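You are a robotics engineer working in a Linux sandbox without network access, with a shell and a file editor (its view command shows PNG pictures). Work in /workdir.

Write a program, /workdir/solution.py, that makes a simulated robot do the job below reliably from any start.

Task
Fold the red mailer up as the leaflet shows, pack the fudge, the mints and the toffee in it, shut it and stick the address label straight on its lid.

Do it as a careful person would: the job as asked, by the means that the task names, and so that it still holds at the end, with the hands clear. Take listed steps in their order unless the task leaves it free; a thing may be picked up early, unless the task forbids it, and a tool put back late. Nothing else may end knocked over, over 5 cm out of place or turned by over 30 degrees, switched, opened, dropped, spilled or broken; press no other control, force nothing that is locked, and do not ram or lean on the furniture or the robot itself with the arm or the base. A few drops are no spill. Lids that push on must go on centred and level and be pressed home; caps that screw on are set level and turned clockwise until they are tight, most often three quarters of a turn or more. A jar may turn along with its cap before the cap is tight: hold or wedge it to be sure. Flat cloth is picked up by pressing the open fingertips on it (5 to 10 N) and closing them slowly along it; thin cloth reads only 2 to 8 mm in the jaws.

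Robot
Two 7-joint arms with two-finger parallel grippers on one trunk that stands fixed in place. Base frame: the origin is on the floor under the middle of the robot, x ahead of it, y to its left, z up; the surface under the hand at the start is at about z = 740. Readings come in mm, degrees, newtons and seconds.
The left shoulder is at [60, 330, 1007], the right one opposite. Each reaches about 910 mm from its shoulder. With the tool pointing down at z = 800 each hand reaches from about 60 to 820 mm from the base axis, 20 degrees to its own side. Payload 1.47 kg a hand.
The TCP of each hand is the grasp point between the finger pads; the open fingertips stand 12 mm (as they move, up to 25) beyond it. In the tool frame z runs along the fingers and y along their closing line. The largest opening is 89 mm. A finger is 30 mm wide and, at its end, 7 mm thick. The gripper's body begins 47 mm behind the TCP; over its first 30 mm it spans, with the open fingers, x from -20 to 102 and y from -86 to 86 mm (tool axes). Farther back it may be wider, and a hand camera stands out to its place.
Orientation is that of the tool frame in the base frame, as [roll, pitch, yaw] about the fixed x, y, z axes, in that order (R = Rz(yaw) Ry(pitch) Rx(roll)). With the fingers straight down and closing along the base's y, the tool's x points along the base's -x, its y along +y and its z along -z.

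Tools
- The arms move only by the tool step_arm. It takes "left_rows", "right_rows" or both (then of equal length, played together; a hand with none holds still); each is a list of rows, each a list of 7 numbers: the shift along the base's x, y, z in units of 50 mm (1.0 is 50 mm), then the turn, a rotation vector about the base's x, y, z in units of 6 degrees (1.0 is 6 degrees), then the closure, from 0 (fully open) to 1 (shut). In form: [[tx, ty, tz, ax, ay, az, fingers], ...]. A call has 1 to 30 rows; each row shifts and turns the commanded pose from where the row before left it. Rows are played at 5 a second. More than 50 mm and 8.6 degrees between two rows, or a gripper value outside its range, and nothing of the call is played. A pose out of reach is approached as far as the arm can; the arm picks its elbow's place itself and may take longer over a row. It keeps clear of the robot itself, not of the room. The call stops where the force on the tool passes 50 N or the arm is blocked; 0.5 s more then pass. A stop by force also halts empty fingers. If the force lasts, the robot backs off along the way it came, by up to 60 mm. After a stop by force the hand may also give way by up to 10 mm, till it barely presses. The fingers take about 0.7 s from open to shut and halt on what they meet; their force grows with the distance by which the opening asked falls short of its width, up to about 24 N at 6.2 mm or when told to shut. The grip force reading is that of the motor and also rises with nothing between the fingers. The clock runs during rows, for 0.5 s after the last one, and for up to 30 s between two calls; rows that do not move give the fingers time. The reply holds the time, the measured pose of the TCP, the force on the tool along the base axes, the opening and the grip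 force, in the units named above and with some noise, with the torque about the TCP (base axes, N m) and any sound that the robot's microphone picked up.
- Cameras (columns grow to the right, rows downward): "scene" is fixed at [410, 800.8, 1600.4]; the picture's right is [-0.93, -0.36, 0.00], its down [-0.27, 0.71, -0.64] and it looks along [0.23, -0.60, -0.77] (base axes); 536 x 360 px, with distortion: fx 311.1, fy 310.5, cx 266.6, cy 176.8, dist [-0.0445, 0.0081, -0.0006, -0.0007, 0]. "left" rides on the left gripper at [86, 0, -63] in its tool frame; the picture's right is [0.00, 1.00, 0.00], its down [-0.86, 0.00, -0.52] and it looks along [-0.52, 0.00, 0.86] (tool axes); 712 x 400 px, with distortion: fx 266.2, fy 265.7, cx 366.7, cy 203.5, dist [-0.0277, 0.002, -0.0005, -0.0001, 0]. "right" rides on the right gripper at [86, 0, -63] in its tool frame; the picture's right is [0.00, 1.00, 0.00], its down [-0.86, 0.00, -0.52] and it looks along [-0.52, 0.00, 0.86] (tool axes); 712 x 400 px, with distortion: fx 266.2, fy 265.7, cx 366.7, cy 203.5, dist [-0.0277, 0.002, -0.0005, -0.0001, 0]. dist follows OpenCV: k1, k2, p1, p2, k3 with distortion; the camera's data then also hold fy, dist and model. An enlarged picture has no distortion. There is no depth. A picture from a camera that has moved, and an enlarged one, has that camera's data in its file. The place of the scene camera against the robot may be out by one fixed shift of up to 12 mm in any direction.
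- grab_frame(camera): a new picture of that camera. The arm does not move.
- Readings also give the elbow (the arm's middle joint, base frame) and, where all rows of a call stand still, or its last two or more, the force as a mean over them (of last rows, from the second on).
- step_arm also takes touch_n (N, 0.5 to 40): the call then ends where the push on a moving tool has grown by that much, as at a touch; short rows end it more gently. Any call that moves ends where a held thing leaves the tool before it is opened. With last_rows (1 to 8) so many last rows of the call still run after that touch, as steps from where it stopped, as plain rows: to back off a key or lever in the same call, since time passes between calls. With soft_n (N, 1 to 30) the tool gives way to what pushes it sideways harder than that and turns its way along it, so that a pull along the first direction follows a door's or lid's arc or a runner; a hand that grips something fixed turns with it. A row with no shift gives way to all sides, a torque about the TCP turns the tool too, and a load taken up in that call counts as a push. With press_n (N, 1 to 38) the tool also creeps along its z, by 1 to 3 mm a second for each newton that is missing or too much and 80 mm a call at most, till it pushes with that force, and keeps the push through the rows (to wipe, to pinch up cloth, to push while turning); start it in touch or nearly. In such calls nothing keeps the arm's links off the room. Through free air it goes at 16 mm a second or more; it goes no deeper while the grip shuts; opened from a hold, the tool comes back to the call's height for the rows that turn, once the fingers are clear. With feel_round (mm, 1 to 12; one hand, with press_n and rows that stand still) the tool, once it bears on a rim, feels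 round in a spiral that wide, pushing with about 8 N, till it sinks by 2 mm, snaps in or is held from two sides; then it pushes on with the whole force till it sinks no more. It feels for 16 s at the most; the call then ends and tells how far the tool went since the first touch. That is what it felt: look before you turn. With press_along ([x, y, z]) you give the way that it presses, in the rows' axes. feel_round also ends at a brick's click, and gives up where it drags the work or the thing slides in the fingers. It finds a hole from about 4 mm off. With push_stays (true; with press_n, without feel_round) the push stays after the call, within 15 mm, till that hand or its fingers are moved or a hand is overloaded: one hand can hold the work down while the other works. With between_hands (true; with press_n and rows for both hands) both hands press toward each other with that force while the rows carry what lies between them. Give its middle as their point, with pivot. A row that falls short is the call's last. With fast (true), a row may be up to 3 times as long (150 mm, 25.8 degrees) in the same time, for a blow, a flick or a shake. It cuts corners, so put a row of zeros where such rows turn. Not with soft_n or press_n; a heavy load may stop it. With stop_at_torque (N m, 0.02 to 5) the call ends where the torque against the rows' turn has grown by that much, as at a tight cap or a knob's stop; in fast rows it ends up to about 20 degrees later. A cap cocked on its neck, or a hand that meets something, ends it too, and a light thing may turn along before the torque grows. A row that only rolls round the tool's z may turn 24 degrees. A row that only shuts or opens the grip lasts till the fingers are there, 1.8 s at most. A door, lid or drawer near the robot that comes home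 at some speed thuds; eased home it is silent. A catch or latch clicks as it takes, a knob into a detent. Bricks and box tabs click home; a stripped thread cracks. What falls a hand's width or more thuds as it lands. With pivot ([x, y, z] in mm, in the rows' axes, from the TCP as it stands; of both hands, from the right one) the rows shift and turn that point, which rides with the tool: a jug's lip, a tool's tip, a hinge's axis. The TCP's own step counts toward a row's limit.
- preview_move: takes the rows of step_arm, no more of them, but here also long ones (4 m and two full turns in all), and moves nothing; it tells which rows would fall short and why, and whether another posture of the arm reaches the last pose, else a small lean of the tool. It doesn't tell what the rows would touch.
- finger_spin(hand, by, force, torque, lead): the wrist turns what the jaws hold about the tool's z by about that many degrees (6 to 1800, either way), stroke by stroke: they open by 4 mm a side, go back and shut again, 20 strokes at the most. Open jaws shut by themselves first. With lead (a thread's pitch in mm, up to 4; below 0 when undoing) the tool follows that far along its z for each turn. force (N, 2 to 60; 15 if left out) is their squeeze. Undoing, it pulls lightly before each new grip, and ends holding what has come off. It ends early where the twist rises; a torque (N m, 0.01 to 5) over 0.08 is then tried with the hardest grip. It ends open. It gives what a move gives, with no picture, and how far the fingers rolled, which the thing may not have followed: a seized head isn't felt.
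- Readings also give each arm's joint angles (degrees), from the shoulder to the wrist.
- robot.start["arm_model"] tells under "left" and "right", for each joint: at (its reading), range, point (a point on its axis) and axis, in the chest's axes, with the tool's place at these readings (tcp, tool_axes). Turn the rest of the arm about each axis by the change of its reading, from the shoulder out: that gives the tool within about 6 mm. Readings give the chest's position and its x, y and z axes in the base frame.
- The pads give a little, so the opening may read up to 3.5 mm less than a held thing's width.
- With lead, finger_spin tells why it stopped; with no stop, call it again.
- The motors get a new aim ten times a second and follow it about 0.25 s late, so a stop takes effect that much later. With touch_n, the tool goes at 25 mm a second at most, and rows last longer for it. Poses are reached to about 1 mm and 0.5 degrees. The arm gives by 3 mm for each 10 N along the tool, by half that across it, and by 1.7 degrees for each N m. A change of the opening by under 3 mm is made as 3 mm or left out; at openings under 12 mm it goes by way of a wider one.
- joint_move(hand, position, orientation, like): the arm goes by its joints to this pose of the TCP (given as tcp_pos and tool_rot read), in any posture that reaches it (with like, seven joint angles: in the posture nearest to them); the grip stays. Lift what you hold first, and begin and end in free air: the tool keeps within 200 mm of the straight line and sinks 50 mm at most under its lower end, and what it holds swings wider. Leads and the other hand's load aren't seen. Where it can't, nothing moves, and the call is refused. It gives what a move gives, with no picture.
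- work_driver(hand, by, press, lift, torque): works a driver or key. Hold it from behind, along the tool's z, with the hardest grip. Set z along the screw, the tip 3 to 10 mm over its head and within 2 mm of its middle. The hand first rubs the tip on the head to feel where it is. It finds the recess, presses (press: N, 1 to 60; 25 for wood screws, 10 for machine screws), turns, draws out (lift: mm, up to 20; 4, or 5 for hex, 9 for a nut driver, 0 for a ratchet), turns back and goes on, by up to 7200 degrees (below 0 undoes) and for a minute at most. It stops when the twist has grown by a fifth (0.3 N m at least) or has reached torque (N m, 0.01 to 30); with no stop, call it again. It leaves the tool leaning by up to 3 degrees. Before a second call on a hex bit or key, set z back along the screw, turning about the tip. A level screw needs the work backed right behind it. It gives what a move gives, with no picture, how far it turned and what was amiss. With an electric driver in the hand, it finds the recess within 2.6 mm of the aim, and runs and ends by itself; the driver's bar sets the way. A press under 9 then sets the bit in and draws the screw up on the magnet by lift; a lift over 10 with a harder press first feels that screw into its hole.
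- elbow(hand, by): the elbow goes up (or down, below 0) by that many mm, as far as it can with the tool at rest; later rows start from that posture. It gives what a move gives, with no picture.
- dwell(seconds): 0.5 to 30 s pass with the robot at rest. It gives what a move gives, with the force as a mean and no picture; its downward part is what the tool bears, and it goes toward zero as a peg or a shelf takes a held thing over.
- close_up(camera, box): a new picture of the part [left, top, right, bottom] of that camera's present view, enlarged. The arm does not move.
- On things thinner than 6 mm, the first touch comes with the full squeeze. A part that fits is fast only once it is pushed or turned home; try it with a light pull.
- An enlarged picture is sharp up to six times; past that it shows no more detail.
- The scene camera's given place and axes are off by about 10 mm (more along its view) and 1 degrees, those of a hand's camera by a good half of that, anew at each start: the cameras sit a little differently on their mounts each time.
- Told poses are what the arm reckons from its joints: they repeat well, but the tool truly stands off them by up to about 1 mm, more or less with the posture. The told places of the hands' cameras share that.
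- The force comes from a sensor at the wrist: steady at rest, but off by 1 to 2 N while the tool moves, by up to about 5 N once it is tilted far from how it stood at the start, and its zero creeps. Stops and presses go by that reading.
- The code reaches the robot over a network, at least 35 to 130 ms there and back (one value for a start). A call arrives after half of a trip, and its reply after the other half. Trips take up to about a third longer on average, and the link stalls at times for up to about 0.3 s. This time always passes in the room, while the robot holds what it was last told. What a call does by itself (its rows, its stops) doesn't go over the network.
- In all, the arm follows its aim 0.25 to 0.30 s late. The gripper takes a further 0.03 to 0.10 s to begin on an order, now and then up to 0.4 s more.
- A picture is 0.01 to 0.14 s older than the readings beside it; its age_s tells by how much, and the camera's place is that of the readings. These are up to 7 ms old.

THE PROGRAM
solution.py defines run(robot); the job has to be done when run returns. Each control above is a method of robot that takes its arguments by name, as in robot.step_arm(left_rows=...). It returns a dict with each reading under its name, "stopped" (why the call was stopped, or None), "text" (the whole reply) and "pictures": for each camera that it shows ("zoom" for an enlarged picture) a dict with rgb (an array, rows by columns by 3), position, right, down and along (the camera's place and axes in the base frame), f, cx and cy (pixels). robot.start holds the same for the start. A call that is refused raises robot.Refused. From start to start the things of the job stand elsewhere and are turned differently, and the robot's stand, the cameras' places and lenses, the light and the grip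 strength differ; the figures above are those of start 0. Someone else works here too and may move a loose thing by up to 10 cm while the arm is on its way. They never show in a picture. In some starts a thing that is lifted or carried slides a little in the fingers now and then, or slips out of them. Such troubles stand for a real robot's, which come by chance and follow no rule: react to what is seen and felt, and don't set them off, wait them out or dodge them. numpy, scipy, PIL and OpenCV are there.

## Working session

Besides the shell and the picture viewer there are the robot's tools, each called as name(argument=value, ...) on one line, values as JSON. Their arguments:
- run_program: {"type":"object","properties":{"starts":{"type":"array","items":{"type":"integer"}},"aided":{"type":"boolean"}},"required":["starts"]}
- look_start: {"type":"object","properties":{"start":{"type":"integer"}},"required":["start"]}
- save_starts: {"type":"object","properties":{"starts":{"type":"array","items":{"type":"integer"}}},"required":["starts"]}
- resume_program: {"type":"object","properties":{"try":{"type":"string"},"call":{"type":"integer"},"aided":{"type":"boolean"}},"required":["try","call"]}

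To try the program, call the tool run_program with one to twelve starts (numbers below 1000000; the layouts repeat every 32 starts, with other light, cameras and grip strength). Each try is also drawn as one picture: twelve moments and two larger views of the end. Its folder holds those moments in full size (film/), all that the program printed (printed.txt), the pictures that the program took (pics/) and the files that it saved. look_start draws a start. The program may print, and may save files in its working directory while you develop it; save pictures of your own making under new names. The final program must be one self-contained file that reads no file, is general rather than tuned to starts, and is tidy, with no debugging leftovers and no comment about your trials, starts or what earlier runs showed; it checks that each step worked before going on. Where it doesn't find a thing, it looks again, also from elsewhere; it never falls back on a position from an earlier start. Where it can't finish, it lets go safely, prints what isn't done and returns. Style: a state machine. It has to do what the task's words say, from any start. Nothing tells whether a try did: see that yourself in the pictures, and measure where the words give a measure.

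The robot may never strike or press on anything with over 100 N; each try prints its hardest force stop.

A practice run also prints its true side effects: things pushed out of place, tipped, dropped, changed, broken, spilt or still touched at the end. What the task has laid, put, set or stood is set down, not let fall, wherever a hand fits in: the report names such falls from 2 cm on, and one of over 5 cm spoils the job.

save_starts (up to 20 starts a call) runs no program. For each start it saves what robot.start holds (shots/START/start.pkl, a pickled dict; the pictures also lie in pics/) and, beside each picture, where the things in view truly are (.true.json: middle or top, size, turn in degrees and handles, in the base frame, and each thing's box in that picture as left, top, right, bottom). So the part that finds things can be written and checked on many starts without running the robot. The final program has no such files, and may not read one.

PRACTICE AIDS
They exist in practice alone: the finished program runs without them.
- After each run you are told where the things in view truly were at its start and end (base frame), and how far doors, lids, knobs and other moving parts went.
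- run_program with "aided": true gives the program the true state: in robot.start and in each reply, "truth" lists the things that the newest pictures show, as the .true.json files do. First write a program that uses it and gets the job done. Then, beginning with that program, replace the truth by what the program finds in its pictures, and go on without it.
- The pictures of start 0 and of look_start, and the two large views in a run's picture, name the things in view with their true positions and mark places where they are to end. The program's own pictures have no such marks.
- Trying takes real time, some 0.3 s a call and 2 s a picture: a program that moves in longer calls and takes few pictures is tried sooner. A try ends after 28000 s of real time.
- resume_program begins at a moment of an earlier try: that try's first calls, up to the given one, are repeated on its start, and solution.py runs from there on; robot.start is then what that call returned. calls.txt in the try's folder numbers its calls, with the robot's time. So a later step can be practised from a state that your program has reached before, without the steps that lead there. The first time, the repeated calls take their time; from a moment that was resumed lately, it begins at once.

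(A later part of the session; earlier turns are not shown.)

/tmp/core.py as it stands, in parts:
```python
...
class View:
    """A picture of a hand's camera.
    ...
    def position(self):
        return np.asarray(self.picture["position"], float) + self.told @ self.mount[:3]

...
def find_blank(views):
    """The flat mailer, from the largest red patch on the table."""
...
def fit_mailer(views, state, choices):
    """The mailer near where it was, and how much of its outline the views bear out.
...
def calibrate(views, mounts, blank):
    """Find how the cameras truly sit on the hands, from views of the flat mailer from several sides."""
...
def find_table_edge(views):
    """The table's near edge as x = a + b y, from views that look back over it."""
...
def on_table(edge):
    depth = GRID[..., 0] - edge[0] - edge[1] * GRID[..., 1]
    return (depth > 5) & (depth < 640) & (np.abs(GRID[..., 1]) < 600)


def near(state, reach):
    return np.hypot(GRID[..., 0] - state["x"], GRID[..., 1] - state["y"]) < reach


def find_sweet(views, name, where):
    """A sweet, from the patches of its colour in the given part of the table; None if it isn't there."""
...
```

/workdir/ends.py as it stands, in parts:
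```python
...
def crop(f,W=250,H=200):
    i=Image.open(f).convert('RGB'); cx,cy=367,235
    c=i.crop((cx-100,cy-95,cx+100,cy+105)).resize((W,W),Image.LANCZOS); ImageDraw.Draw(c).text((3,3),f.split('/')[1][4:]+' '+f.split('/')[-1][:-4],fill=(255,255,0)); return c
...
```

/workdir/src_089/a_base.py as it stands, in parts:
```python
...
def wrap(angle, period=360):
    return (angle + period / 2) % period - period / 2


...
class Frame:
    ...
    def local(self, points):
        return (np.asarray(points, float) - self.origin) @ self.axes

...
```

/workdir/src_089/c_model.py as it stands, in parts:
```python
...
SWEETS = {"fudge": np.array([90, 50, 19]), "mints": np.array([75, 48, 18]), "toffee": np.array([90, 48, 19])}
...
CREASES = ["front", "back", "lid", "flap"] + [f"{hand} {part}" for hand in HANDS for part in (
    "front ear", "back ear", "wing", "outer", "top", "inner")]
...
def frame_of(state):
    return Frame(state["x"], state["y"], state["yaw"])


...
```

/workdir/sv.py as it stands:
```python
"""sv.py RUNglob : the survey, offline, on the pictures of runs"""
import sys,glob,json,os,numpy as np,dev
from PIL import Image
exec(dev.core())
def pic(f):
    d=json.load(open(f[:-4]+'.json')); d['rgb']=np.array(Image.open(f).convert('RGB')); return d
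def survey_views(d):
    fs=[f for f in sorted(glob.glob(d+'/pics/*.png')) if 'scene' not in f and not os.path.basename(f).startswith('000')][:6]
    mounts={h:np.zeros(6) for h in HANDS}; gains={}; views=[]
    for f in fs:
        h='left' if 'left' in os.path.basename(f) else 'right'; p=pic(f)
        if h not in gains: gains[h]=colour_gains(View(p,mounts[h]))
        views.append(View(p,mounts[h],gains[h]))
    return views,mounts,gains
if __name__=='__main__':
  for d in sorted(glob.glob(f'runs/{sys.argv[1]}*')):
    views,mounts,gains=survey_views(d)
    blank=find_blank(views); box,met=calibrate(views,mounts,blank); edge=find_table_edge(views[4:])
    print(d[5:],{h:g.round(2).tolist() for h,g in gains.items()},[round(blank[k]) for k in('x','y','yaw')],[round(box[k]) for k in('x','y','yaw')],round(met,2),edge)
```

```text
truly, parts that move: red mailer right outer wall turns from 90 (shut) to 0 (open) degrees: -0 at the start, -0 to 90.5 on the way, 89.5 at the end; red mailer right wall top turns from 90 (shut) to 0 (open) degrees: 0 at the start, 0 to 94.6 on the way, 91.8 at the end; red mailer right front ear turns from 90 (shut) to 0 (open) degrees: -0 at the start, -75.6 to 172 on the way, 89.5 at the end; red mailer right inner wall turns from 90 (shut) to 0 (open) degrees: 0 at the start, 0 to 100.9 on the way, 87.5 at the end; red mailer right back ear turns from 90 (shut) to 0 (open) degrees: 0 at the start, -51.1 to 169.9 on the way, 89.5 at the end; red mailer front wall turns from 90 (shut) to 0 (open) degrees: 0 at the start, -5.1 to 160.5 on the way, 89.4 at the end; red mailer back wall turns from 90 (shut) to 0 (open) degrees: -0 at the start, -1.5 to 156 on the way, 90.8 at the end; red mailer right lid wing turns from 90 (shut) to 0 (open)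 degrees: 0 at the start, 0 to 172 on the way, 89.9 at the end
pack: the mints slipped out
The mailer is packed, shut and labelled.

start 350: the program ran to its end; ended at 833 s after 376 calls; force stops 0; side effects: none; picture: runs/098_start350/film.png
truly, at the start (base frame, mm): red mailer middle [443.0, 14.0, 741.0], turned -112.0 degrees; fudge middle [417.0, 311.0, 749.0], turned 126.0 degrees; red mailer inside top [447.0, 13.0, 743.0], turned -112.0 degrees; mints middle [601.0, 295.0, 749.0], turned -102.0 degrees; toffee middle [401.0, -391.0, 749.0], turned 91.0 degrees; address label middle [557.0, -362.0, 810.0], turned -92.0 degrees; red mailer left inner wall middle [516.0, 197.0, 741.0], turned to 0.0 degrees (shut 90.0, open 0.0); red mailer left wall top middle [504.0, 167.0, 741.0], turned to 0.0 degrees (shut 90.0, open 0.0); red mailer left outer wall middle [492.0, 137.0, 741.0], turned to -0.0 degrees (shut 90.0, open 0.0); red mailer left back ear middle [570.0, 99.0, 741.0], turned to 0.0 degrees (shut 90.0, open 0.0); red mailer left front ear middle [410.0, 164.0, 741.0], turned to -0.0 degrees (shut 90.0, open 0.0); red mailer left lid wing middle [648.0, 54.0, 741.0], turned to 0.0 degrees (shut 90.0, open 0.0); red mailer right inner wall middle [370.0, -168.0, 741.0], turned to 0.0 degrees (shut 90.0, open 0.0); red mailer right wall top middle [382.0, -139.0, 741.0], turned to 0.0 degrees (shut 90.0, open 0.0); red mailer back wall middle [525.0, -19.0, 741.0], turned to -0.0 degrees (shut 90.0, open 0.0); red mailer right back ear middle [477.0, -135.0, 741.0], turned to 0.0 degrees (shut 90.0, open 0.0)
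truly, at the end (base frame, mm): address label middle [404.0, -22.0, 799.0], turned -89.0 degrees; red mailer right wall top middle [406.0, -102.0, 799.0], turned to 91.8 degrees (shut 90.0, open 0.0); red mailer left wall top middle [401.0, 98.0, 800.0], turned to 87.4 degrees (shut 90.0, open 0.0); red mailer right outer wall middle [406.0, -106.0, 771.0], turned to 89.5 degrees (shut 90.0, open 0.0); red mailer right lid wing middle [406.0, -94.0, 776.0], turned to 89.9 degrees (shut 90.0, open 0.0); red mailer left outer wall middle [401.0, 101.0, 771.0], turned to 89.5 degrees (shut 90.0, open 0.0); red mailer right inner wall middle [406.0, -99.0, 771.0], turned to 87.5 degrees (shut 90.0, open 0.0); red mailer left lid wing middle [402.0, 90.0, 776.0], turned to 90.0 degrees (shut 90.0, open 0.0); red mailer left inner wall middle [401.0, 94.0, 771.0], turned to 91.9 degrees (shut 90.0, open 0.0); label stand middle [566.0, -362.0, 775.0], turned -92.0 degrees; red mailer lid middle [404.0, -2.0, 797.0], turned to 91.5 degrees (shut 90.0, open 0.0); red mailer front wall middle [344.0, -4.0, 770.0], turned to 89.4 degrees (shut 90.0, open 0.0); red mailer back wall middle [462.0, -1.0, 771.0], turned to 90.8 degrees (shut 90.0, open 0.0)
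truly, parts that move: red mailer left inner wall turns from 90 (shut) to 0 (open) degrees: 0 at the start, 0 to 113.5 on the way, 91.9 at the end; red mailer left wall top turns from 90 (shut) to 0 (open) degrees: 0 at the start, 0 to 88.6 on the way, 87.4 at the end; red mailer left outer wall turns from 90 (shut) to 0 (open) degrees: -0 at the start, -0 to 90.4 on the way, 89.5 at the end; red mailer left back ear turns from 90 (shut) to 0 (open) degrees: 0 at the start, -36.7 to 167.9 on the way, 89.5 at the end; red mailer left front ear turns from 90 (shut) to 0 (open) degrees: -0 at the start, -75.1 to 172 on the way, 89.5 at the end; red mailer left lid wing turns from 90 (shut) to 0 (open) degrees: 0 at the start, 0 to 172 on the way, 90 at the end; red mailer right inner wall turns from 90 (shut) to 0 (open) degrees: 0 at the start, 0 to 98.6 on the way, 87.5 at the end; red mailer right wall top turns from 90 (shut) to 0 (open) degrees: 0 at the start, -0.5 to 96.7 on the way, 91.8 at the end
The mailer is packed, shut and labelled.

start 51239: the program ran to its end; ended at 908 s after 415 calls; force stops 0; side effects: none; picture: runs/098_start51239/film.png
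truly, at the start (base frame, mm): red mailer middle [635.0, -140.0, 741.0], turned 26.0 degrees; fudge middle [434.0, 257.0, 749.0], turned 39.0 degrees; red mailer inside top [633.0, -137.0, 743.0], turned 26.0 degrees; mints middle [633.0, 243.0, 749.0], turned 46.0 degrees; toffee middle [441.0, -362.0, 749.0], turned -107.0 degrees; address label middle [586.0, -366.0, 810.0], turned -121.0 degrees; red mailer left inner wall middle [458.0, -226.0, 741.0], turned to 0.0 degrees (shut 90.0, open 0.0); red mailer left wall top middle [486.0, -212.0, 741.0], turned to 0.0 degrees (shut 90.0, open 0.0); red mailer left outer wall middle [515.0, -198.0, 741.0], turned to -0.0 degrees (shut 90.0, open 0.0); red mailer left back ear middle [483.0, -117.0, 741.0], turned to 0.0 degrees (shut 90.0, open 0.0); red mailer left front ear middle [559.0, -273.0, 741.0], turned to -0.0 degrees (shut 90.0, open 0.0); red mailer left lid wing middle [456.0, -32.0, 741.0], turned to 0.0 degrees (shut 90.0, open 0.0); label stand middle [593.0, -371.0, 775.0], turned -121.0 degrees; red mailer tuck flap middle [523.0, 91.0, 741.0], turned to -0.0 degrees (shut 90.0, open 0.0); red mailer back wall middle [596.0, -61.0, 741.0], turned to -0.0 degrees (shut 90.0, open 0.0); red mailer lid middle [559.0, 17.0, 741.0], turned to -0.0 degrees (shut 90.0, open 0.0)
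truly, at the end (base frame, mm): address label middle [409.0, -25.0, 799.0], turned -92.0 degrees; red mailer right wall top middle [404.0, -103.0, 800.0], turned to 89.7 degrees (shut 90.0, open 0.0); red mailer left wall top middle [410.0, 98.0, 800.0], turned to 89.9 degrees (shut 90.0, open 0.0); red mailer right outer wall middle [404.0, -106.0, 771.0], turned to 89.5 degrees (shut 90.0, open 0.0); red mailer right lid wing middle [405.0, -94.0, 776.0], turned to 90.1 degrees (shut 90.0, open 0.0); red mailer left outer wall middle [411.0, 101.0, 771.0], turned to 89.5 degrees (shut 90.0, open 0.0); red mailer right inner wall middle [404.0, -99.0, 771.0], turned to 89.5 degrees (shut 90.0, open 0.0); red mailer left lid wing middle [411.0, 90.0, 776.0], turned to 89.8 degrees (shut 90.0, open 0.0); red mailer left inner wall middle [410.0, 94.0, 771.0], turned to 89.4 degrees (shut 90.0, open 0.0); label stand middle [593.0, -371.0, 775.0], turned -121.0 degrees; red mailer lid middle [408.0, -2.0, 797.0], turned to 91.5 degrees (shut 90.0, open 0.0); red mailer back wall middle [466.0, -4.0, 771.0], turned to 90.8 degrees (shut 90.0, open 0.0); red mailer front wall middle [348.0, -1.0, 770.0], turned to 89.4 degrees (shut 90.0, open 0.0)
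truly, parts that move: red mailer left inner wall turns from 90 (shut) to 0 (open) degrees: 0 at the start, 0 to 104.1 on the way, 89.4 at the end; red mailer left wall top turns from 90 (shut) to 0 (open) degrees: 0 at the start, -0.5 to 90.2 on the way, 89.9 at the end; red mailer left outer wall turns from 90 (shut) to 0 (open) degrees: -0 at the start, -0.1 to 90.4 on the way, 89.5 at the end; red mailer left back ear turns from 90 (shut) to 0 (open) degrees: 0 at the start, -40.9 to 166.1 on the way, 89.5 at the end; red mailer left front ear turns from 90 (shut) to 0 (open) degrees: -0 at the start, -75.3 to 172 on the way, 89.5 at the end; red mailer left lid wing turns from 90 (shut) to 0 (open) degrees: 0 at the start, 0 to 172 on the way, 89.8 at the end; red mailer tuck flap turns from 90 (shut) to 0 (open) degrees: -0 at the start, -1.6 to 99.8 on the way, 88 at the end; red mailer back wall turns from 90 (shut) to 0 (open) degrees: -0 at the start, -0.6 to 153.4 on the way, 90.8 at the end
The mailer is packed, shut and labelled.

start 777783: the program ran to its end; ended at 879 s after 382 calls; force stops 0; side effects: none; picture: runs/098_start777783/film.png
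truly, at the start (base frame, mm): red mailer middle [492.0, -5.0, 741.0], turned -111.0 degrees; fudge middle [643.0, 236.0, 749.0], turned 138.0 degrees; red mailer inside top [495.0, -7.0, 743.0], turned -111.0 degrees; mints middle [507.0, 342.0, 749.0], turned 106.0 degrees; toffee middle [469.0, -346.0, 749.0], turned -105.0 degrees; address label middle [638.0, -324.0, 810.0], turned -109.0 degrees; red mailer left front ear middle [455.0, 143.0, 741.0], turned to -0.0 degrees (shut 90.0, open 0.0); red mailer left outer wall middle [539.0, 118.0, 741.0], turned to -0.0 degrees (shut 90.0, open 0.0); red mailer left wall top middle [550.0, 149.0, 741.0], turned to 0.0 degrees (shut 90.0, open 0.0); red mailer front wall middle [409.0, 26.0, 741.0], turned to 0.0 degrees (shut 90.0, open 0.0); red mailer left inner wall middle [562.0, 178.0, 741.0], turned to 0.0 degrees (shut 90.0, open 0.0); red mailer right inner wall middle [421.0, -189.0, 741.0], turned to 0.0 degrees (shut 90.0, open 0.0); red mailer left back ear middle [617.0, 81.0, 741.0], turned to 0.0 degrees (shut 90.0, open 0.0); red mailer right wall top middle [433.0, -160.0, 741.0], turned to 0.0 degrees (shut 90.0, open 0.0); red mailer right outer wall middle [444.0, -129.0, 741.0], turned to -0.0 degrees (shut 90.0, open 0.0); red mailer right front ear middle [366.0, -92.0, 741.0], turned to -0.0 degrees (shut 90.0, open 0.0)
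truly, at the end (base frame, mm): address label middle [412.0, -19.0, 799.0], turned -92.0 degrees; red mailer right wall top middle [409.0, -101.0, 800.0], turned to 88.3 degrees (shut 90.0, open 0.0); red mailer left wall top middle [415.0, 99.0, 800.0], turned to 88.8 degrees (shut 90.0, open 0.0); red mailer right outer wall middle [409.0, -104.0, 771.0], turned to 89.5 degrees (shut 90.0, open 0.0); red mailer right lid wing middle [410.0, -93.0, 776.0], turned to 90.3 degrees (shut 90.0, open 0.0); red mailer left outer wall middle [415.0, 103.0, 771.0], turned to 89.5 degrees (shut 90.0, open 0.0); red mailer right inner wall middle [409.0, -97.0, 771.0], turned to 91.0 degrees (shut 90.0, open 0.0); red mailer left lid wing middle [415.0, 91.0, 776.0], turned to 90.0 degrees (shut 90.0, open 0.0); red mailer left inner wall middle [415.0, 95.0, 771.0], turned to 90.4 degrees (shut 90.0, open 0.0); red mailer lid middle [413.0, -1.0, 797.0], turned to 91.5 degrees (shut 90.0, open 0.0); label stand middle [647.0, -327.0, 775.0], turned -109.0 degrees; red mailer front wall middle [353.0, 1.0, 770.0], turned to 89.4 degrees (shut 90.0, open 0.0); red mailer back wall middle [471.0, -3.0, 771.0], turned to 90.8 degrees (shut 90.0, open 0.0)
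truly, parts that move: red mailer left front ear turns from 90 (shut) to 0 (open) degrees: -0 at the start, -75.9 to 172 on the way, 89.5 at the end; red mailer left outer wall turns from 90 (shut) to 0 (open) degrees: -0 at the start, -0 to 90.4 on the way, 89.5 at the end; red mailer left wall top turns from 90 (shut) to 0 (open) degrees: 0 at the start, 0 to 96.5 on the way, 88.8 at the end; red mailer front wall turns from 90 (shut) to 0 (open) degrees: 0 at the start, -4.7 to 160.6 on the way, 89.4 at the end; red mailer left inner wall turns from 90 (shut) to 0 (open) degrees: 0 at the start, 0 to 109.9 on the way, 90.4 at the end; red mailer right inner wall turns from 90 (shut) to 0 (open) degrees: 0 at the start, 0 to 109.8 on the way, 91 at the end; red mailer left back ear turns from 90 (shut) to 0 (open) degrees: 0 at the start, -51.2 to 168.8 on the way, 89.5 at the end; red mailer right wall top turns from 90 (shut) to 0 (open) degrees: 0 at the start, -0.5 to 97.1 on the way, 88.3 at the end
pack: the fudge slipped out
The mailer is packed, shut and labelled.
```

```bash
cd /workdir && sed -n 500,667p src/g_job.py; grep -n "too near" -B12 -A6 src/g_job.py | head -5; sed -n 135,186p src/e_paths.py; tail -90 runs/098_start344/calls.txt | tr '\n' ';'; ls runs/098_start344/pics | grep png | tail -22 | tr '\n' ' '
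```

```text
            if hands.gap(hand) < 6:
                return
            hands.jaws(hand, PALM_ON_SIDE.gap)
            self.follow(hand, [PALM_ON_SIDE], step=6, wait=1)
            hands.jaws(hand, gap, wait=3)
            hands.press(hand, force, rows=8)
            hands.move({hand: hands.by(hand, gap=15)}, wait=3, press_n=force, press_along=[0, 0, -1])
            if "click" in hands.heard:
                hands.press(hand, 22)
                return

    # ---- packing

    def carry_way(self, hand, grasp, u):
        """From a grasp round the upright lid to above a place in the mailer."""
        way = [shifted(grasp, z=95, gap=0)]
        beside, behind, _ = self.frame.local(grasp.tip) * [SIDE[hand], 1, 1]
        if behind > 59:
            way.append(way[0]._replace(tip=self.frame.world([max(beside, 270) * SIDE[hand], behind, 100])))
        if beside > 110 or behind > 59:
            way.append(self.of(hand, BESIDE_BOX))
        return way + [self.of(hand, at(u, 3, 100, PACKER))]

    def best_grasp(self, name, state):
        """The hand for a sweet, its way down to it and into the mailer, and how much room that leaves."""
        hand = LEFT if state["y"] > self.box["y"] else RIGHT
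        if self.inside(state):
            return hand, self.of(hand, [OVER_BOX]), math.inf
        obstacles = self.fixed() + self.loose(name) + self.panels()
        ways = [(way + self.carry_way(hand, way[-1], 0), room(swept(way), obstacles))
                for way in grasps(state, SWEETS[name])]
        return hand, *max(((way, min(clearance, self.hands.ease(hand, way))) for way, clearance in ways),
                          key=lambda rated: min(15, rated[1]) - rated[0][0].axes[0, 0])

    def pick(self, hand, name):
        """Grip a sweet by its narrow sides."""
        hands, size = self.hands, SWEETS[name]
        way = max(grasps(self.sweets[name], size), key=lambda way: way[0].axes[:, 0] @ hands.aim[hand].axes[:, 0])
        self.visits[name, "picked"] += 1
        hands.move({hand: way[:2]})
        if hands.move({hand: way[2]}, step=5, touch_n=7):
            raise Trouble(f"the fingers don't get round the {name}")
        hands.jaws(hand, size[1])
        hands.jaws(hand, 0, wait=2)
        if abs(hands.gap(hand) - size[1]) > 6:
            hands.jaws(hand, way[2].gap)
            raise Trouble(f"the fingers haven't got the {name}")

    def carry(self, hand, name, u):
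        """Set the gripped sweet down in the mailer; if it meets a wall, try a little to either side."""
        hands = self.hands
        lost = hands.move({hand: self.carry_way(hand, hands.aim[hand], u)}, step=30, carrying=True)
        self.sweets[name].update(x=hands.aim[hand].tip[0], y=hands.aim[hand].tip[1])
        for v in (3, 11, -5, 19, -13):
            if lost or hands.gap(hand) < 10:
                hands.jaws(hand, 0)
                raise Trouble(f"the {name} slipped out")
            self.follow(hand, [at(u, v, 72, PACKER)])
            self.follow(hand, [at(u, v, 3 if u else ABOVE_SWEETS, PACKER)], step=5, touch_n=4)
            if hands.aim[hand].tip[2] < TABLE + 30:
                break
        else:
            self.follow(hand, [at(u, v, 100, PACKER), BESIDE_BOX], step=30)
            self.sweets[name].update(x=hands.aim[hand].tip[0], y=hands.aim[hand].tip[1])
            raise Trouble(f"the {name} doesn't go in")
        hands.jaws(hand, SWEETS[name][1] + 6, wait=2)
        hands.move({hand: [hands.by(hand, z=70), self.of(hand, shifted(OVER_BOX, u))]}, step=25, wait=1)

    def slot(self, hand):
        """Where the next sweet goes, as this hand's u."""
        taken = [self.within(self.sweets[name])[0] * SIDE[hand] for name in self.packed]
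        return 37 if not taken else -math.copysign(37, taken[0]) if len(taken) == 1 else 0

    def settle(self, hand, name, slot):
        """A sweet that has fallen into the mailer is slid to its place."""
        u, v = self.within(self.sweets[name]) * [SIDE[hand], 1]
        if abs(u - slot) > 9 and not (slot and 1 < u / slot < 1.55):
            above = at(np.clip(u, -60, 60), np.clip(v, -15, 15), 90, PACKER)
            self.follow(hand, [above, shifted(above, z=-50)], wait=1)
            self.follow(hand, [shifted(above, z=-70)], step=5, touch_n=3)
            self.drag({hand: self.of(hand, [shifted(above, slot - u, 3 - v)])}, 4)
            self.sweets[name].update(zip("xy", self.frame.world([slot * SIDE[hand], 3, 0])))

    def spread(self, hand):
        """The fingertips go between two sweets and push them apart, leaving room beside them for the lid's wings."""
        self.follow(hand, SPREAD[:2], wait=2)
        if not self.follow(hand, SPREAD[2:3], step=5, touch_n=6):
            self.follow(hand, SPREAD[3:-1], step=3, wait=2)
            self.follow(hand, SPREAD[-1:], wait=1)
        self.lift(hand, 85)

    def hemmed_in(self, name):
        """Whether a sweet is better slid to a freer place before it is gripped."""
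        return self.visits[name, "freed"] < 3 and (self.visits[name, "picked"] > 2
                                                   or self.best_grasp(name, self.sweets[name])[2] < 4)

    def pack(self):
        """Two sweets go in side by side and are pushed apart; the narrowest goes between them."""
        name = min((name for name in SWEETS if name not in self.packed), key=lambda name: name == "mints")
        hand = None
        if not self.hemmed_in(name):
            _, hand = self.hover(self.sweet_finder(name), self.sweets[name],
                                 lambda state: self.best_grasp(name, state)[:2])
        if not hand or self.hemmed_in(name):
            self.slide_aside(name, work_points(self.frame, BOX_WORK))
            self.visits[name, "freed"] += 1
            self.visits[name, "picked"] = 0
            return self.pack
        slot = self.slot(hand)
        if not self.inside(self.sweets[name]):
            self.pick(hand, name)
            self.carry(hand, name, slot)
            seen = find_sweet([self.view(hand)], name, near(self.box, 110) & self.open_table())
            if not seen or not self.inside(seen):
                raise Trouble(f"the {name} isn't in the mailer")
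            self.sweets[name] = seen
        self.settle(hand, name, slot)
        self.packed.append(name)
        if len(self.packed) == 2:
            self.spread(hand)
        return self.check

    # ---- the lid

    def fold_wing(self):
        hand = RIGHT if self.box["right wing"] <= 70 else LEFT
        holder = OTHER[hand]
        self.unsure = [either(f"{hand} wing", -20, 110)]
        self.grip(holder, ASTRIDE_FLAP, shifted(ASTRIDE_FLAP[-1], gap=0), 270)
        self.fold(hand, *wing_fold())
        self.hands.jaws(holder, 50, wait=2)
        self.follow(holder, [ASTRIDE_FLAP[0], shifted(ASTRIDE_FLAP[0], 150, -40)])
        return self.check

    def shut_lid(self):
        """One hand backs the mailer; the other creases the flap, tucks it in and presses the lid home."""
        if self.edge_v() > -40:
            print("The mailer has come too near the table's edge.")
            return None
        hand = self.worker(FLAP_DOWN + FLAP_HELD + tuck(0), BACKSTOP)
        holder, lid, flap = OTHER[hand], self.box["lid"], self.box["flap"]
        self.unsure = [[dict(zip(("lid", "flap"), angles)) for angles in ((91, 88), (60, 50), (25, 55), (0, 10))]]
        self.start(holder, BACKSTOP)
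        if flap < 40:
            self.crease_flap(hand)
        else:
            astride = astride_corner(lid, flap, gap=38)
            self.start(hand, [shifted(astride, z=35), astride], tuck(lid), high=270)
        self.follow(hand, tuck(lid), step=6, wait=1)
        self.follow(hand, [ON_LID], step=5, touch_n=14)
        self.lift(hand)
        self.follow(holder, [shifted(BACKSTOP[-1], v=15), BACKSTOP[0]], exact=False)
        return self.check

    def crease_flap(self, hand):
        """A straight flap is kinked in the jaws. It is pressed down level; there the jaws open astride its crease."""
        if self.box["flap"] < 14:
            self.grip(hand, ASTRIDE_FLAP, kink(0, 0), 270)
            self.follow(hand, KINK, step=6, twist=5, wait=1)
            self.hands.jaws(hand, 40)
            self.follow(hand, [shifted(KINK[-1], 20, -18, 60, 40)])
        self.start(hand, FLAP_DOWN[:1], FLAP_DOWN + FLAP_HELD + tuck(0), high=270)
        self.follow(hand, FLAP_DOWN[1:], step=6, wait=1)
        self.follow(hand, FLAP_HELD, step=3, wait=1)

    # ---- the label

    def stick_label(self):
625-        hand = RIGHT if self.box["right wing"] <= 70 else LEFT
626-        holder = OTHER[hand]
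627-        self.unsure = [either(f"{hand} wing", -20, 110)]
628-        self.grip(holder, ASTRIDE_FLAP, shifted(ASTRIDE_FLAP[-1], gap=0), 270)
629-        self.fold(hand, *wing_fold())
SIDE_OVER = [roll(u, z) for u, z in ((100, 105), (85, 101), (72, 92), (62, 80), (57, 66), (56, 50))]
SIDE_IN = [roll(inner, z, outer, 10) for inner, z, outer in (
    (61, 38, 116), (67, 29, 113), (74, 22, 111), (83, 15, 109), (92, 10, 107.5), (99.8, 10, 99.8))]
PALM_ON_SIDE = at(99.8, 22, 33, tool(-90, 0, -40), 13)
OFF_SIDE = [shifted(PALM_ON_SIDE, gap=26), shifted(PALM_ON_SIDE, 0, -42, 47, 26),
            at(110, -40, 130, tool(-90, 0, -10), 26)]

PACKER = tool(-90, 0, -10)
BESIDE_BOX = at(220, -25, 100, PACKER)
ABOVE_SWEETS = 24.0
OVER_BOX = at(0, -10, 120, PACKER, 70)
SPREAD = [at(0, 3, z, PACKER, gap)
          for z, gap in ((85, 0), (30, 0), (15.5, 0), (15.5, 14), (15.5, 30), (15.5, 44), (15.5, 36))]
ASTRIDE_FLAP = [at(35, 59, 255, tool(0, 20), 50), at(10, 59, 183, tool(0, 20), 50)]
BACKSTOP = [at(u, v, z, tool(90, 42, 25), 50) for u, v, z in ((190, 100, 120), (50, 100, 45), (10, 79, 36))]


def flap_crease(lid):
    return np.array([0, 59 - 114.3 * sind(lid), 59.7 + 114.3 * cosd(lid)])


def kink(lid, flap, down=2):
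    """The pinched flap, turned about its crease."""
    rotation = turn(x=lid + flap)
    return Pose(flap_crease(lid) + rotation @ [10, 0, 9] - [0, 0, down], rotation @ tool(0, 20), 0.0)


def on_flap(flap):
    """Shut fingers on the edge of the upright lid's flap."""
    return Pose(flap_crease(0) + turn(x=flap) @ [0, CARD / 2, 51.4] + [0, 4.4, -0.9], tool(90, 10), 0.0)


def astride_corner(lid, flap, lean=0.0, gap=44):
    """Open fingers over the flap's crease: one bends the flap in while the other pushes the lid down."""
    radius = (gap * cosd(lid - lean) - CARD / 2 * (1 - cosd(flap))) / sind(flap)
    front = flap_crease(lid) + turn(x=lid + flap) @ [0, CARD / 2, radius]
    return Pose(front + turn(x=lean) @ [0, gap / 2, 0], tool(0, 0, -lean), gap)


def tuck(lid):
    """From this angle of the lid on, the flap is led down behind the front wall."""
    return [astride_corner(*setting) for setting in (
        (15, 92, 0), (30, 100, 4), (45, 110, 8), (55, 118, 12), (63, 118, 12), (70, 110, 12), (79, 101, 12))
        if setting[0] > min(lid, 50)] + [at(0, -55, 74, tool(0), 60)]


KINK = [kink(-3, 12), kink(-6, 24), kink(-6, 36), kink(0, 18, 0)]
FLAP_DOWN = [shifted(on_flap(10), z=20)] + [on_flap(flap) for flap in (10, 20, 30, 45, 60, 75, 85)]
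FLAP_HELD = [shifted(astride_corner(3, 82), v=-15, gap=0), astride_corner(3, 82)]
ON_LID = at(0, -55, 52, tool(0), 60)
LID_TOP, LABEL_SPOT = 59.5, 20.0
OVER_LABEL = at(0, -10, 190, tool(-90, 0, -20), OPEN)
322 731.4 s step_arm;323 734.5 s step_arm;324 735.7 s step_arm;325 738.4 s step_arm;326 740.6 s step_arm;327 746.6 s joint_move;328 749.7 s step_arm;329 749.8 s grab_frame;330 749.9 s grab_frame;331 752.7 s step_arm;332 756.4 s step_arm;333 758.2 s step_arm;334 760.2 s step_arm;335 766.2 s joint_move;336 769.2 s step_arm;337 770.2 s step_arm;338 775.3 s step_arm;339 778.3 s step_arm;340 779.5 s step_arm;341 782.2 s step_arm;342 784.5 s step_arm;343 790.5 s joint_move;344 793.5 s step_arm;345 793.6 s grab_frame;346 793.7 s grab_frame;347 796.7 s step_arm;348 800.3 s step_arm;349 802.2 s step_arm;350 804.1 s step_arm;351 810.1 s joint_move;352 813.2 s step_arm;353 814.2 s step_arm;354 819.2 s step_arm;355 822.3 s step_arm;356 823.5 s step_arm;357 826.2 s step_arm;358 828.5 s step_arm;359 834.5 s joint_move;360 837.8 s step_arm;361 837.9 s grab_frame;362 838.0 s grab_frame;363 842.7 s step_arm;364 845.4 s step_arm;365 847.6 s step_arm;366 851.3 s step_arm;367 852.9 s step_arm;368 855.8 s step_arm;369 857.2 s step_arm;370 858.4 s step_arm;371 860.9 s step_arm;372 864.1 s joint_move;373 867.0 s step_arm;374 871.6 s step_arm;375 876.1 s step_arm;376 882.7 s step_arm;377 884.9 s step_arm;378 885.9 s step_arm;379 886.8 s step_arm;380 888.6 s step_arm;381 893.3 s step_arm;382 893.4 s grab_frame;383 893.5 s grab_frame;384 898.5 s step_arm;385 900.3 s step_arm;386 903.4 s step_arm;387 904.2 s step_arm;388 908.1 s step_arm;389 909.9 s step_arm;390 911.5 s step_arm;391 913.1 s step_arm;392 914.7 s step_arm;393 915.7 s step_arm;394 918.4 s step_arm;395 922.8 s step_arm;396 922.9 s grab_frame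;397 923.0 s grab_frame;398 927.7 s step_arm;399 929.7 s step_arm;400 932.7 s step_arm;401 933.6 s step_arm;402 937.4 s step_arm;403 939.2 s step_arm;404 940.7 s step_arm;405 941.6 s step_arm;406 942.4 s step_arm;407 944.3 s step_arm;408 947.9 s step_arm;409 948.0 s grab_frame;410 948.2 s grab_frame;411 959.6 s step_arm;313_left.png 314_right.png 316_left.png 325_left.png 329_left.png 340_left.png 344_left.png 345_right.png 361_left.png 362_right.png 379_left.png 380_right.png 396_left.png 397_right.png 413_left.png 414_right.png 435_left.png 436_right.png 449_left.png 450_right.png 463_left.png 464_right.png 
```

View /workdir/runs/098_start344/film.png

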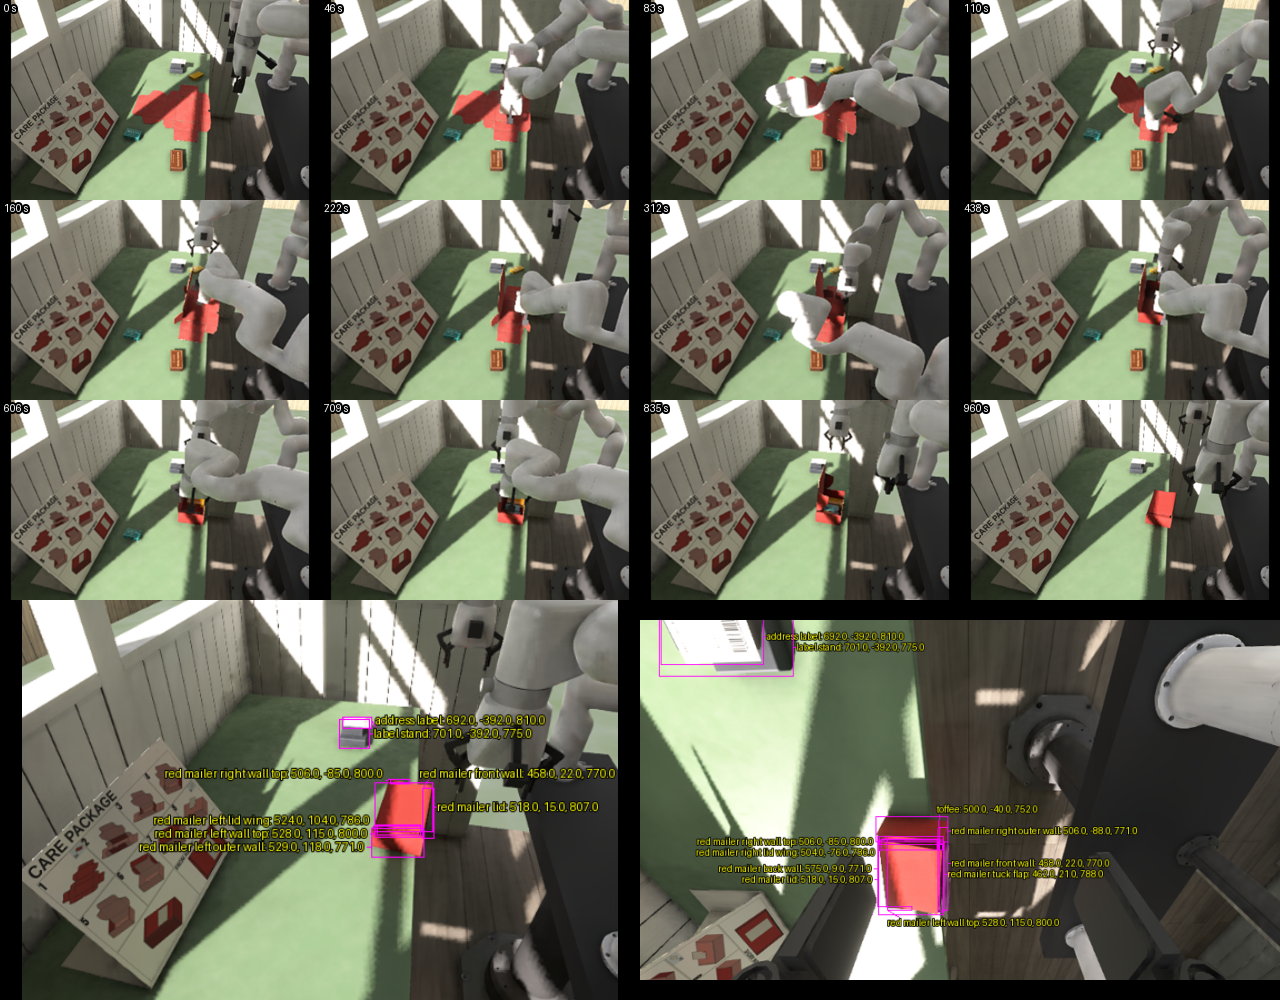

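```bash
cd /workdir && python3 - <<'E'
from PIL import Image,ImageDraw
d='runs/098_start344/pics/'
ns=[('344_left','345_right'),('379_left','380_right'),('413_left','414_right'),('435_left','436_right'),('463_left','464_right')]
S=330
W=Image.new('RGB',(S*5,S*2))
for k,p in enumerate(ns):
    for j,n in enumerate(p):
        c=Image.open(d+n+'.png').convert('RGB').crop((257,120,477,340)).resize((S,S),Image.LANCZOS); ImageDraw.Draw(c).text((3,3),n,fill=(255,255,0)); W.paste(c,(k*S,j*S))
W.save('pics/m2.png')
E
```

```text
(no output)
```

View /workdir/pics/m2.png

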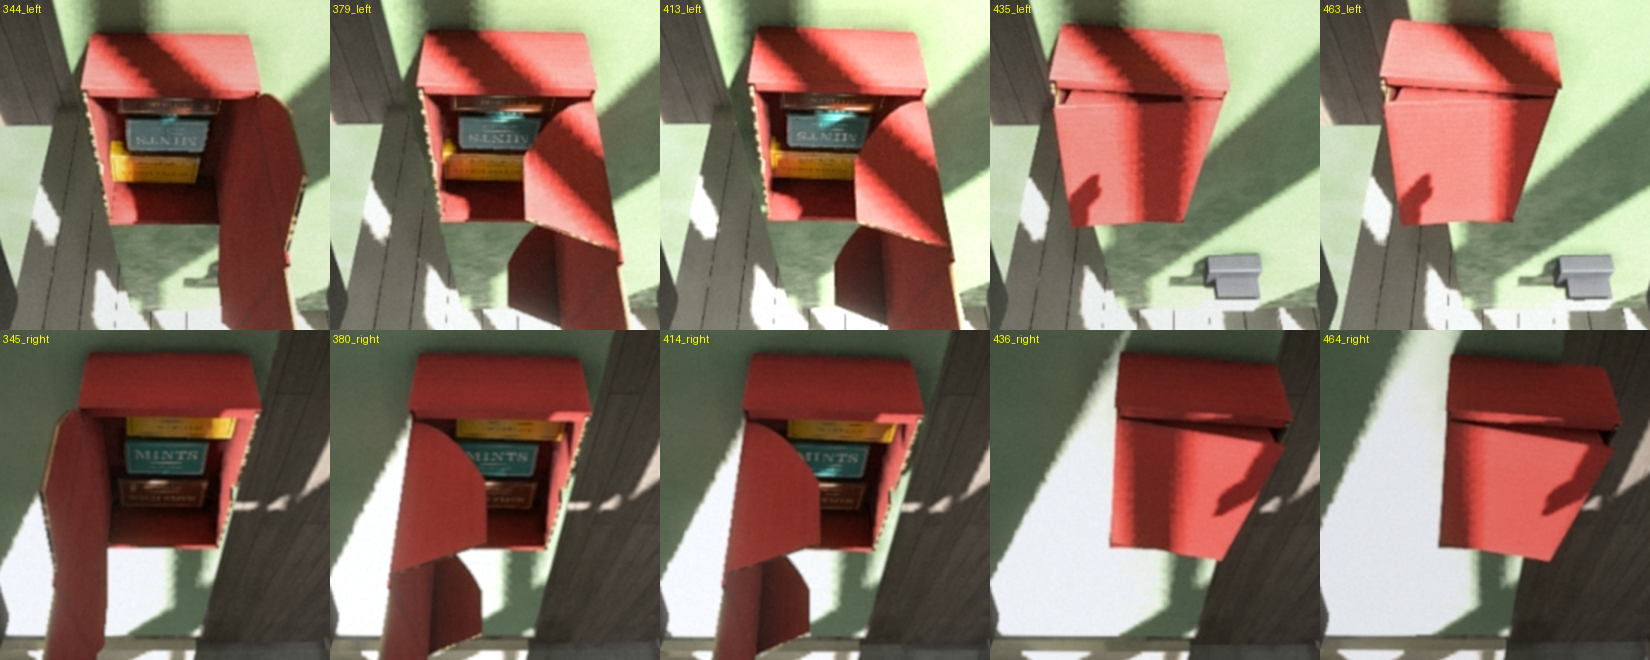

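```bash
cd /workdir && grep -n "^SWEETS" -A1 src/*.py; grep -n "^CREASES" -A3 src/c_model.py; grep -n "^WATCH" src/e_paths.py; grep -n "^def at" -A4 src/a_base.py; nproc; cat > tv.py <<'E'
from sv import *
from multiprocessing import Pool
cv2.setNumThreads(1)
def one(d):
    views,mounts,gains=survey_views(d)
    blank=find_blank(views); box,met=calibrate(views,mounts,blank); edge=find_table_edge(views[4:])
    fs=[f for f in sorted(glob.glob(d+'/pics/*.png')) if 'scene' not in f]
    n=[int(os.path.basename(f)[:3]) for f in fs]
    hand=lambda f:'left' if 'left' in os.path.basename(f) else 'right'
    V=lambda f:View(pic(f),mounts[hand(f)],gains[hand(f)])
    out=[]
    for k in range(len(fs)-2):
        if n[k+2]==n[k+1]+1 and hand(fs[k+1])=='left' and n[k]!=n[k-1]+1 and n[k]>240:
            p=pic(fs[k]); a,b=V(fs[k+1]),V(fs[k+2]); mid=(a.position()+b.position())/2
            if abs(p['position'][1]-mid[1])>90 or not 900<p['position'][2]<990: continue
            st={c:(0. if c in('lid','flap') or c.endswith('wing') else 90.) for c in CREASES}
            st.update(x=mid[0],y=mid[1],yaw=-90.)
            st,m=fit_mailer([a,b],st,[])
            if m<0.4: continue
            v=V(fs[k]); s=''
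            for name in SWEETS:
                seen=find_sweet([v],name,near(st,110)&on_table(edge))
                if seen:
                    uv=frame_of(st).local(frame_of(seen).origin)[:2]
                    s+=f" {name[0]}({uv[0]:.0f},{uv[1]:.0f},{wrap(seen['yaw']-st['yaw']-90,180):.0f})"
            out.append(f"{n[k]}{hand(fs[k])[0]}:{s}")
    return d[5:]+' | '+' | '.join(out)
if __name__=='__main__':
    ds=sorted(glob.glob('runs/098*'))+sorted(glob.glob('runs/097*'))
    with Pool(int(os.cpu_count())) as P:
        for r in P.imap(one,ds): print(r,flush=True)
E
timeout 170 python3 tv.py
```

```text
src/c_model.py:4:SWEETS = {"fudge": np.array([90, 50, 19]), "mints": np.array([75, 48, 18]), "toffee": np.array([90, 48, 19])}
src/c_model.py-5-LABEL, LABEL_HEIGHT, STAND = (64, 92), 70.0, np.array([92, 104, 72])
30:CREASES = ["front", "back", "lid", "flap"] + [f"{hand} {part}" for hand in HANDS for part in (
31-    "front ear", "back ear", "wing", "outer", "top", "inner")]
32-LATCHED = (90.0, 86.0, 94.0)
33-
7:WATCH = at(190, 0, 210, tool(0, 20), OPEN)
8:WATCH_HIGH = at(210, 0, 290, tool(0, 25), OPEN)
60:def at(u, v, z, axes, gap=0.0):
61-    """A pose, given by the point midway between the fingertips."""
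62-    return Pose(np.array([u, v, z], float), axes, gap)
63-
64-
2
098_start330 | 279l: f(-37,12,0) | 334r: f(-41,4,-2) t(38,11,0) | 357l: f(-60,8,0) m(2,10,-2) t(55,17,1)
098_start332 | 311l: f(-38,8,-1) | 331r: f(-44,2,-1) t(35,11,-0) | 356l: f(-56,6,-1) m(-1,7,-3) t(58,12,-0)
098_start334 | 332l: f(-39,11,0) | 351r: f(-37,4,0) t(39,10,0) | 376l: f(-60,10,-2) m(-0,13,-1) t(55,16,-6)
098_start335 | 321l: f(-37,11,-0) | 341r: f(-43,6,-2) t(38,11,-1) | 366l: f(-57,8,-0) m(-3,11,2) t(57,15,1)
098_start336 | 285l: f(-42,4,2) | 332r: f(-36,1,-0) t(38,11,-0) | 355l: f(-44,4,2) m(-3,19,-0) t(38,9,-6)
098_start337 | 271l: f(-39,6,0) | 327r: f(-39,6,-1) t(41,10,-1) | 351l: f(-55,6,-1) m(-2,8,1) t(55,10,3)
098_start340 | 289l: f(-38,5,1) | 309r: f(-44,4,-1) t(36,6,-1) | 335l: f(-53,5,0) m(2,10,-1) t(58,9,0)
098_start344 | 264l: f(-39,8,-0) | 296r: f(-43,3,-0) t(24,24,84) | 340l: f(-67,5,-6) m(-5,15,-1) t(60,10,-2)
098_start347 | 287l: f(-37,4,-1) | 307r: f(-39,2,1) t(38,9,0) | 351l: f(-57,2,-1) m(-2,11,0) t(58,9,1)
098_start350 | 286l: f(-39,9,0) | 304r: f(-42,4,0) t(37,11,1) | 329l: f(-59,5,-1) m(-3,13,-1) t(55,10,2)
098_start51239 | 327l: f(-37,5,0) | 345r: f(-39,2,-1) t(37,8,0) | 370l: f(-57,4,0) m(-1,9,0) t(57,13,1)
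098_start777783 | 295l: f(-39,4,1) | 313r: f(-39,2,1) t(38,10,1) | 336l: f(-58,5,1) m(-2,7,-2) t(55,9,3)
097_start306 | 316l: f(-38,8,-0) | 336r: f(-42,-2,-0) t(34,10,-1) | 373l: f(-56,5,1) m(-3,12,-0) t(57,12,2)
097_start321 | 312l: f(-39,12,1) | 332r: f(-39,2,2) t(37,11,3) | 355l: f(-59,7,1) m(-2,11,-0) t(55,15,2)
097_start322 | 274l: f(-41,7,-0) | 293r: f(-36,1,-0) t(39,8,-0) | 319l: f(-61,4,1) m(-3,11,-0) t(52,8,-0)
097_start324 | 279l: f(-36,4,-1) | 311r: f(-38,5,-2) t(35,23,-1) | 336l: f(-57,4,0) m(3,17,-10) t(54,33,6)
097_start325 | 269l: f(-38,3,-0) | 287r: f(-37,2,1) t(38,9,1) | 312l: f(-63,3,-0) m(-2,10,2) t(62,11,4)
097_start326 | 275l: f(-38,6,-1) | 295r: f(-40,6,-1) t(38,11,1) | 319l: f(-58,6,1) m(-3,6,-0) t(55,10,1)
097_start328 | 268l: f(-39,9,-0) | 288r: f(-36,3,1) t(39,12,1) | 311l: f(-57,5,1) m(-2,9,1) t(55,11,2)
097_start329 | 274l: f(-37,11,0) | 292r: f(-41,0,-2) t(35,6,2) | 318l: f(-58,5,-2) m(-1,11,0) t(57,14,0)
097_start331 | 276l: f(-38,10,1) | 329r: f(-35,3,1) t(39,10,1) | 354l: f(-59,6,-1) m(-3,9,2) t(56,11,3)
097_start333 | 302l: f(-38,7,-0) | 322r: f(-38,2,0) t(37,12,0) | 348l: f(-57,5,0) m(-2,11,0) t(58,10,2)
097_start338 | 289l: f(-39,7,0) | 309r: f(-39,2,0) t(38,9,0) | 333l: f(-58,6,1) m(-0,9,0) t(56,10,0)
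097_start339 | 265l: f(-37,5,0) | 286r: f(-37,7,-1) t(38,17,2) | 311l: f(-57,5,-1) m(-2,10,-1) t(57,9,0)
```

```bash
cd /workdir && python3 - <<'E'
from PIL import Image,ImageDraw
fs=['098_start344/pics/296_right','098_start344/pics/340_left','097_start324/pics/311_right','098_start350/pics/304_right']
W=Image.new('RGB',(1424,800))
for k,n in enumerate(fs):
    c=Image.open('runs/'+n+'.png').convert('RGB').crop((189,60,545,260)).resize((712,400),Image.LANCZOS); ImageDraw.Draw(c).text((3,3),n,fill=(255,255,0)); W.paste(c,((k%2)*712,(k//2)*400))
W.save('pics/m2.png')
E
ls runs/098_start344/pics | grep png | tail -32 | head -12 | tr '\n' ' '; sed -n 245,300p runs/098_start344/calls.txt | tr '\n' ';'
```

```text
251_right.png 253_left.png 264_left.png 268_left.png 269_right.png 271_right.png 273_right.png 283_right.png 285_right.png 296_right.png 313_left.png 314_right.png 245 564.0 s step_arm;246 570.4 s step_arm;247 571.2 s step_arm;248 574.9 s step_arm;249 576.1 s step_arm;250 578.0 s step_arm;251 578.0 s grab_frame;252 579.6 s step_arm;253 581.2 s step_arm;254 582.2 s step_arm;255 584.1 s step_arm;256 585.5 s step_arm;257 586.6 s step_arm;258 587.6 s step_arm;259 589.2 s step_arm;260 590.5 s step_arm;261 592.5 s step_arm;262 593.8 s step_arm;263 594.8 s step_arm;264 597.5 s step_arm;265 603.1 s joint_move;266 605.6 s step_arm;267 605.6 s grab_frame;268 605.8 s grab_frame;269 609.2 s step_arm;270 609.3 s grab_frame;271 611.2 s step_arm;272 613.5 s step_arm;273 614.8 s step_arm;274 616.7 s step_arm;275 620.9 s step_arm;276 621.9 s step_arm;277 623.0 s step_arm;278 624.0 s step_arm;279 624.1 s grab_frame;280 627.0 s step_arm;281 632.9 s joint_move;282 635.7 s step_arm;283 635.8 s grab_frame;284 637.5 s step_arm;285 639.1 s step_arm;286 640.1 s step_arm;287 641.4 s step_arm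;288 646.2 s step_arm;289 647.0 s step_arm;290 649.6 s step_arm;291 651.4 s step_arm;292 653.3 s step_arm;293 653.4 s grab_frame;294 656.0 s step_arm;295 661.8 s joint_move;296 664.1 s step_arm;297 664.1 s grab_frame;298 664.2 s grab_frame;299 666.8 s step_arm;300 670.5 s step_arm;
```

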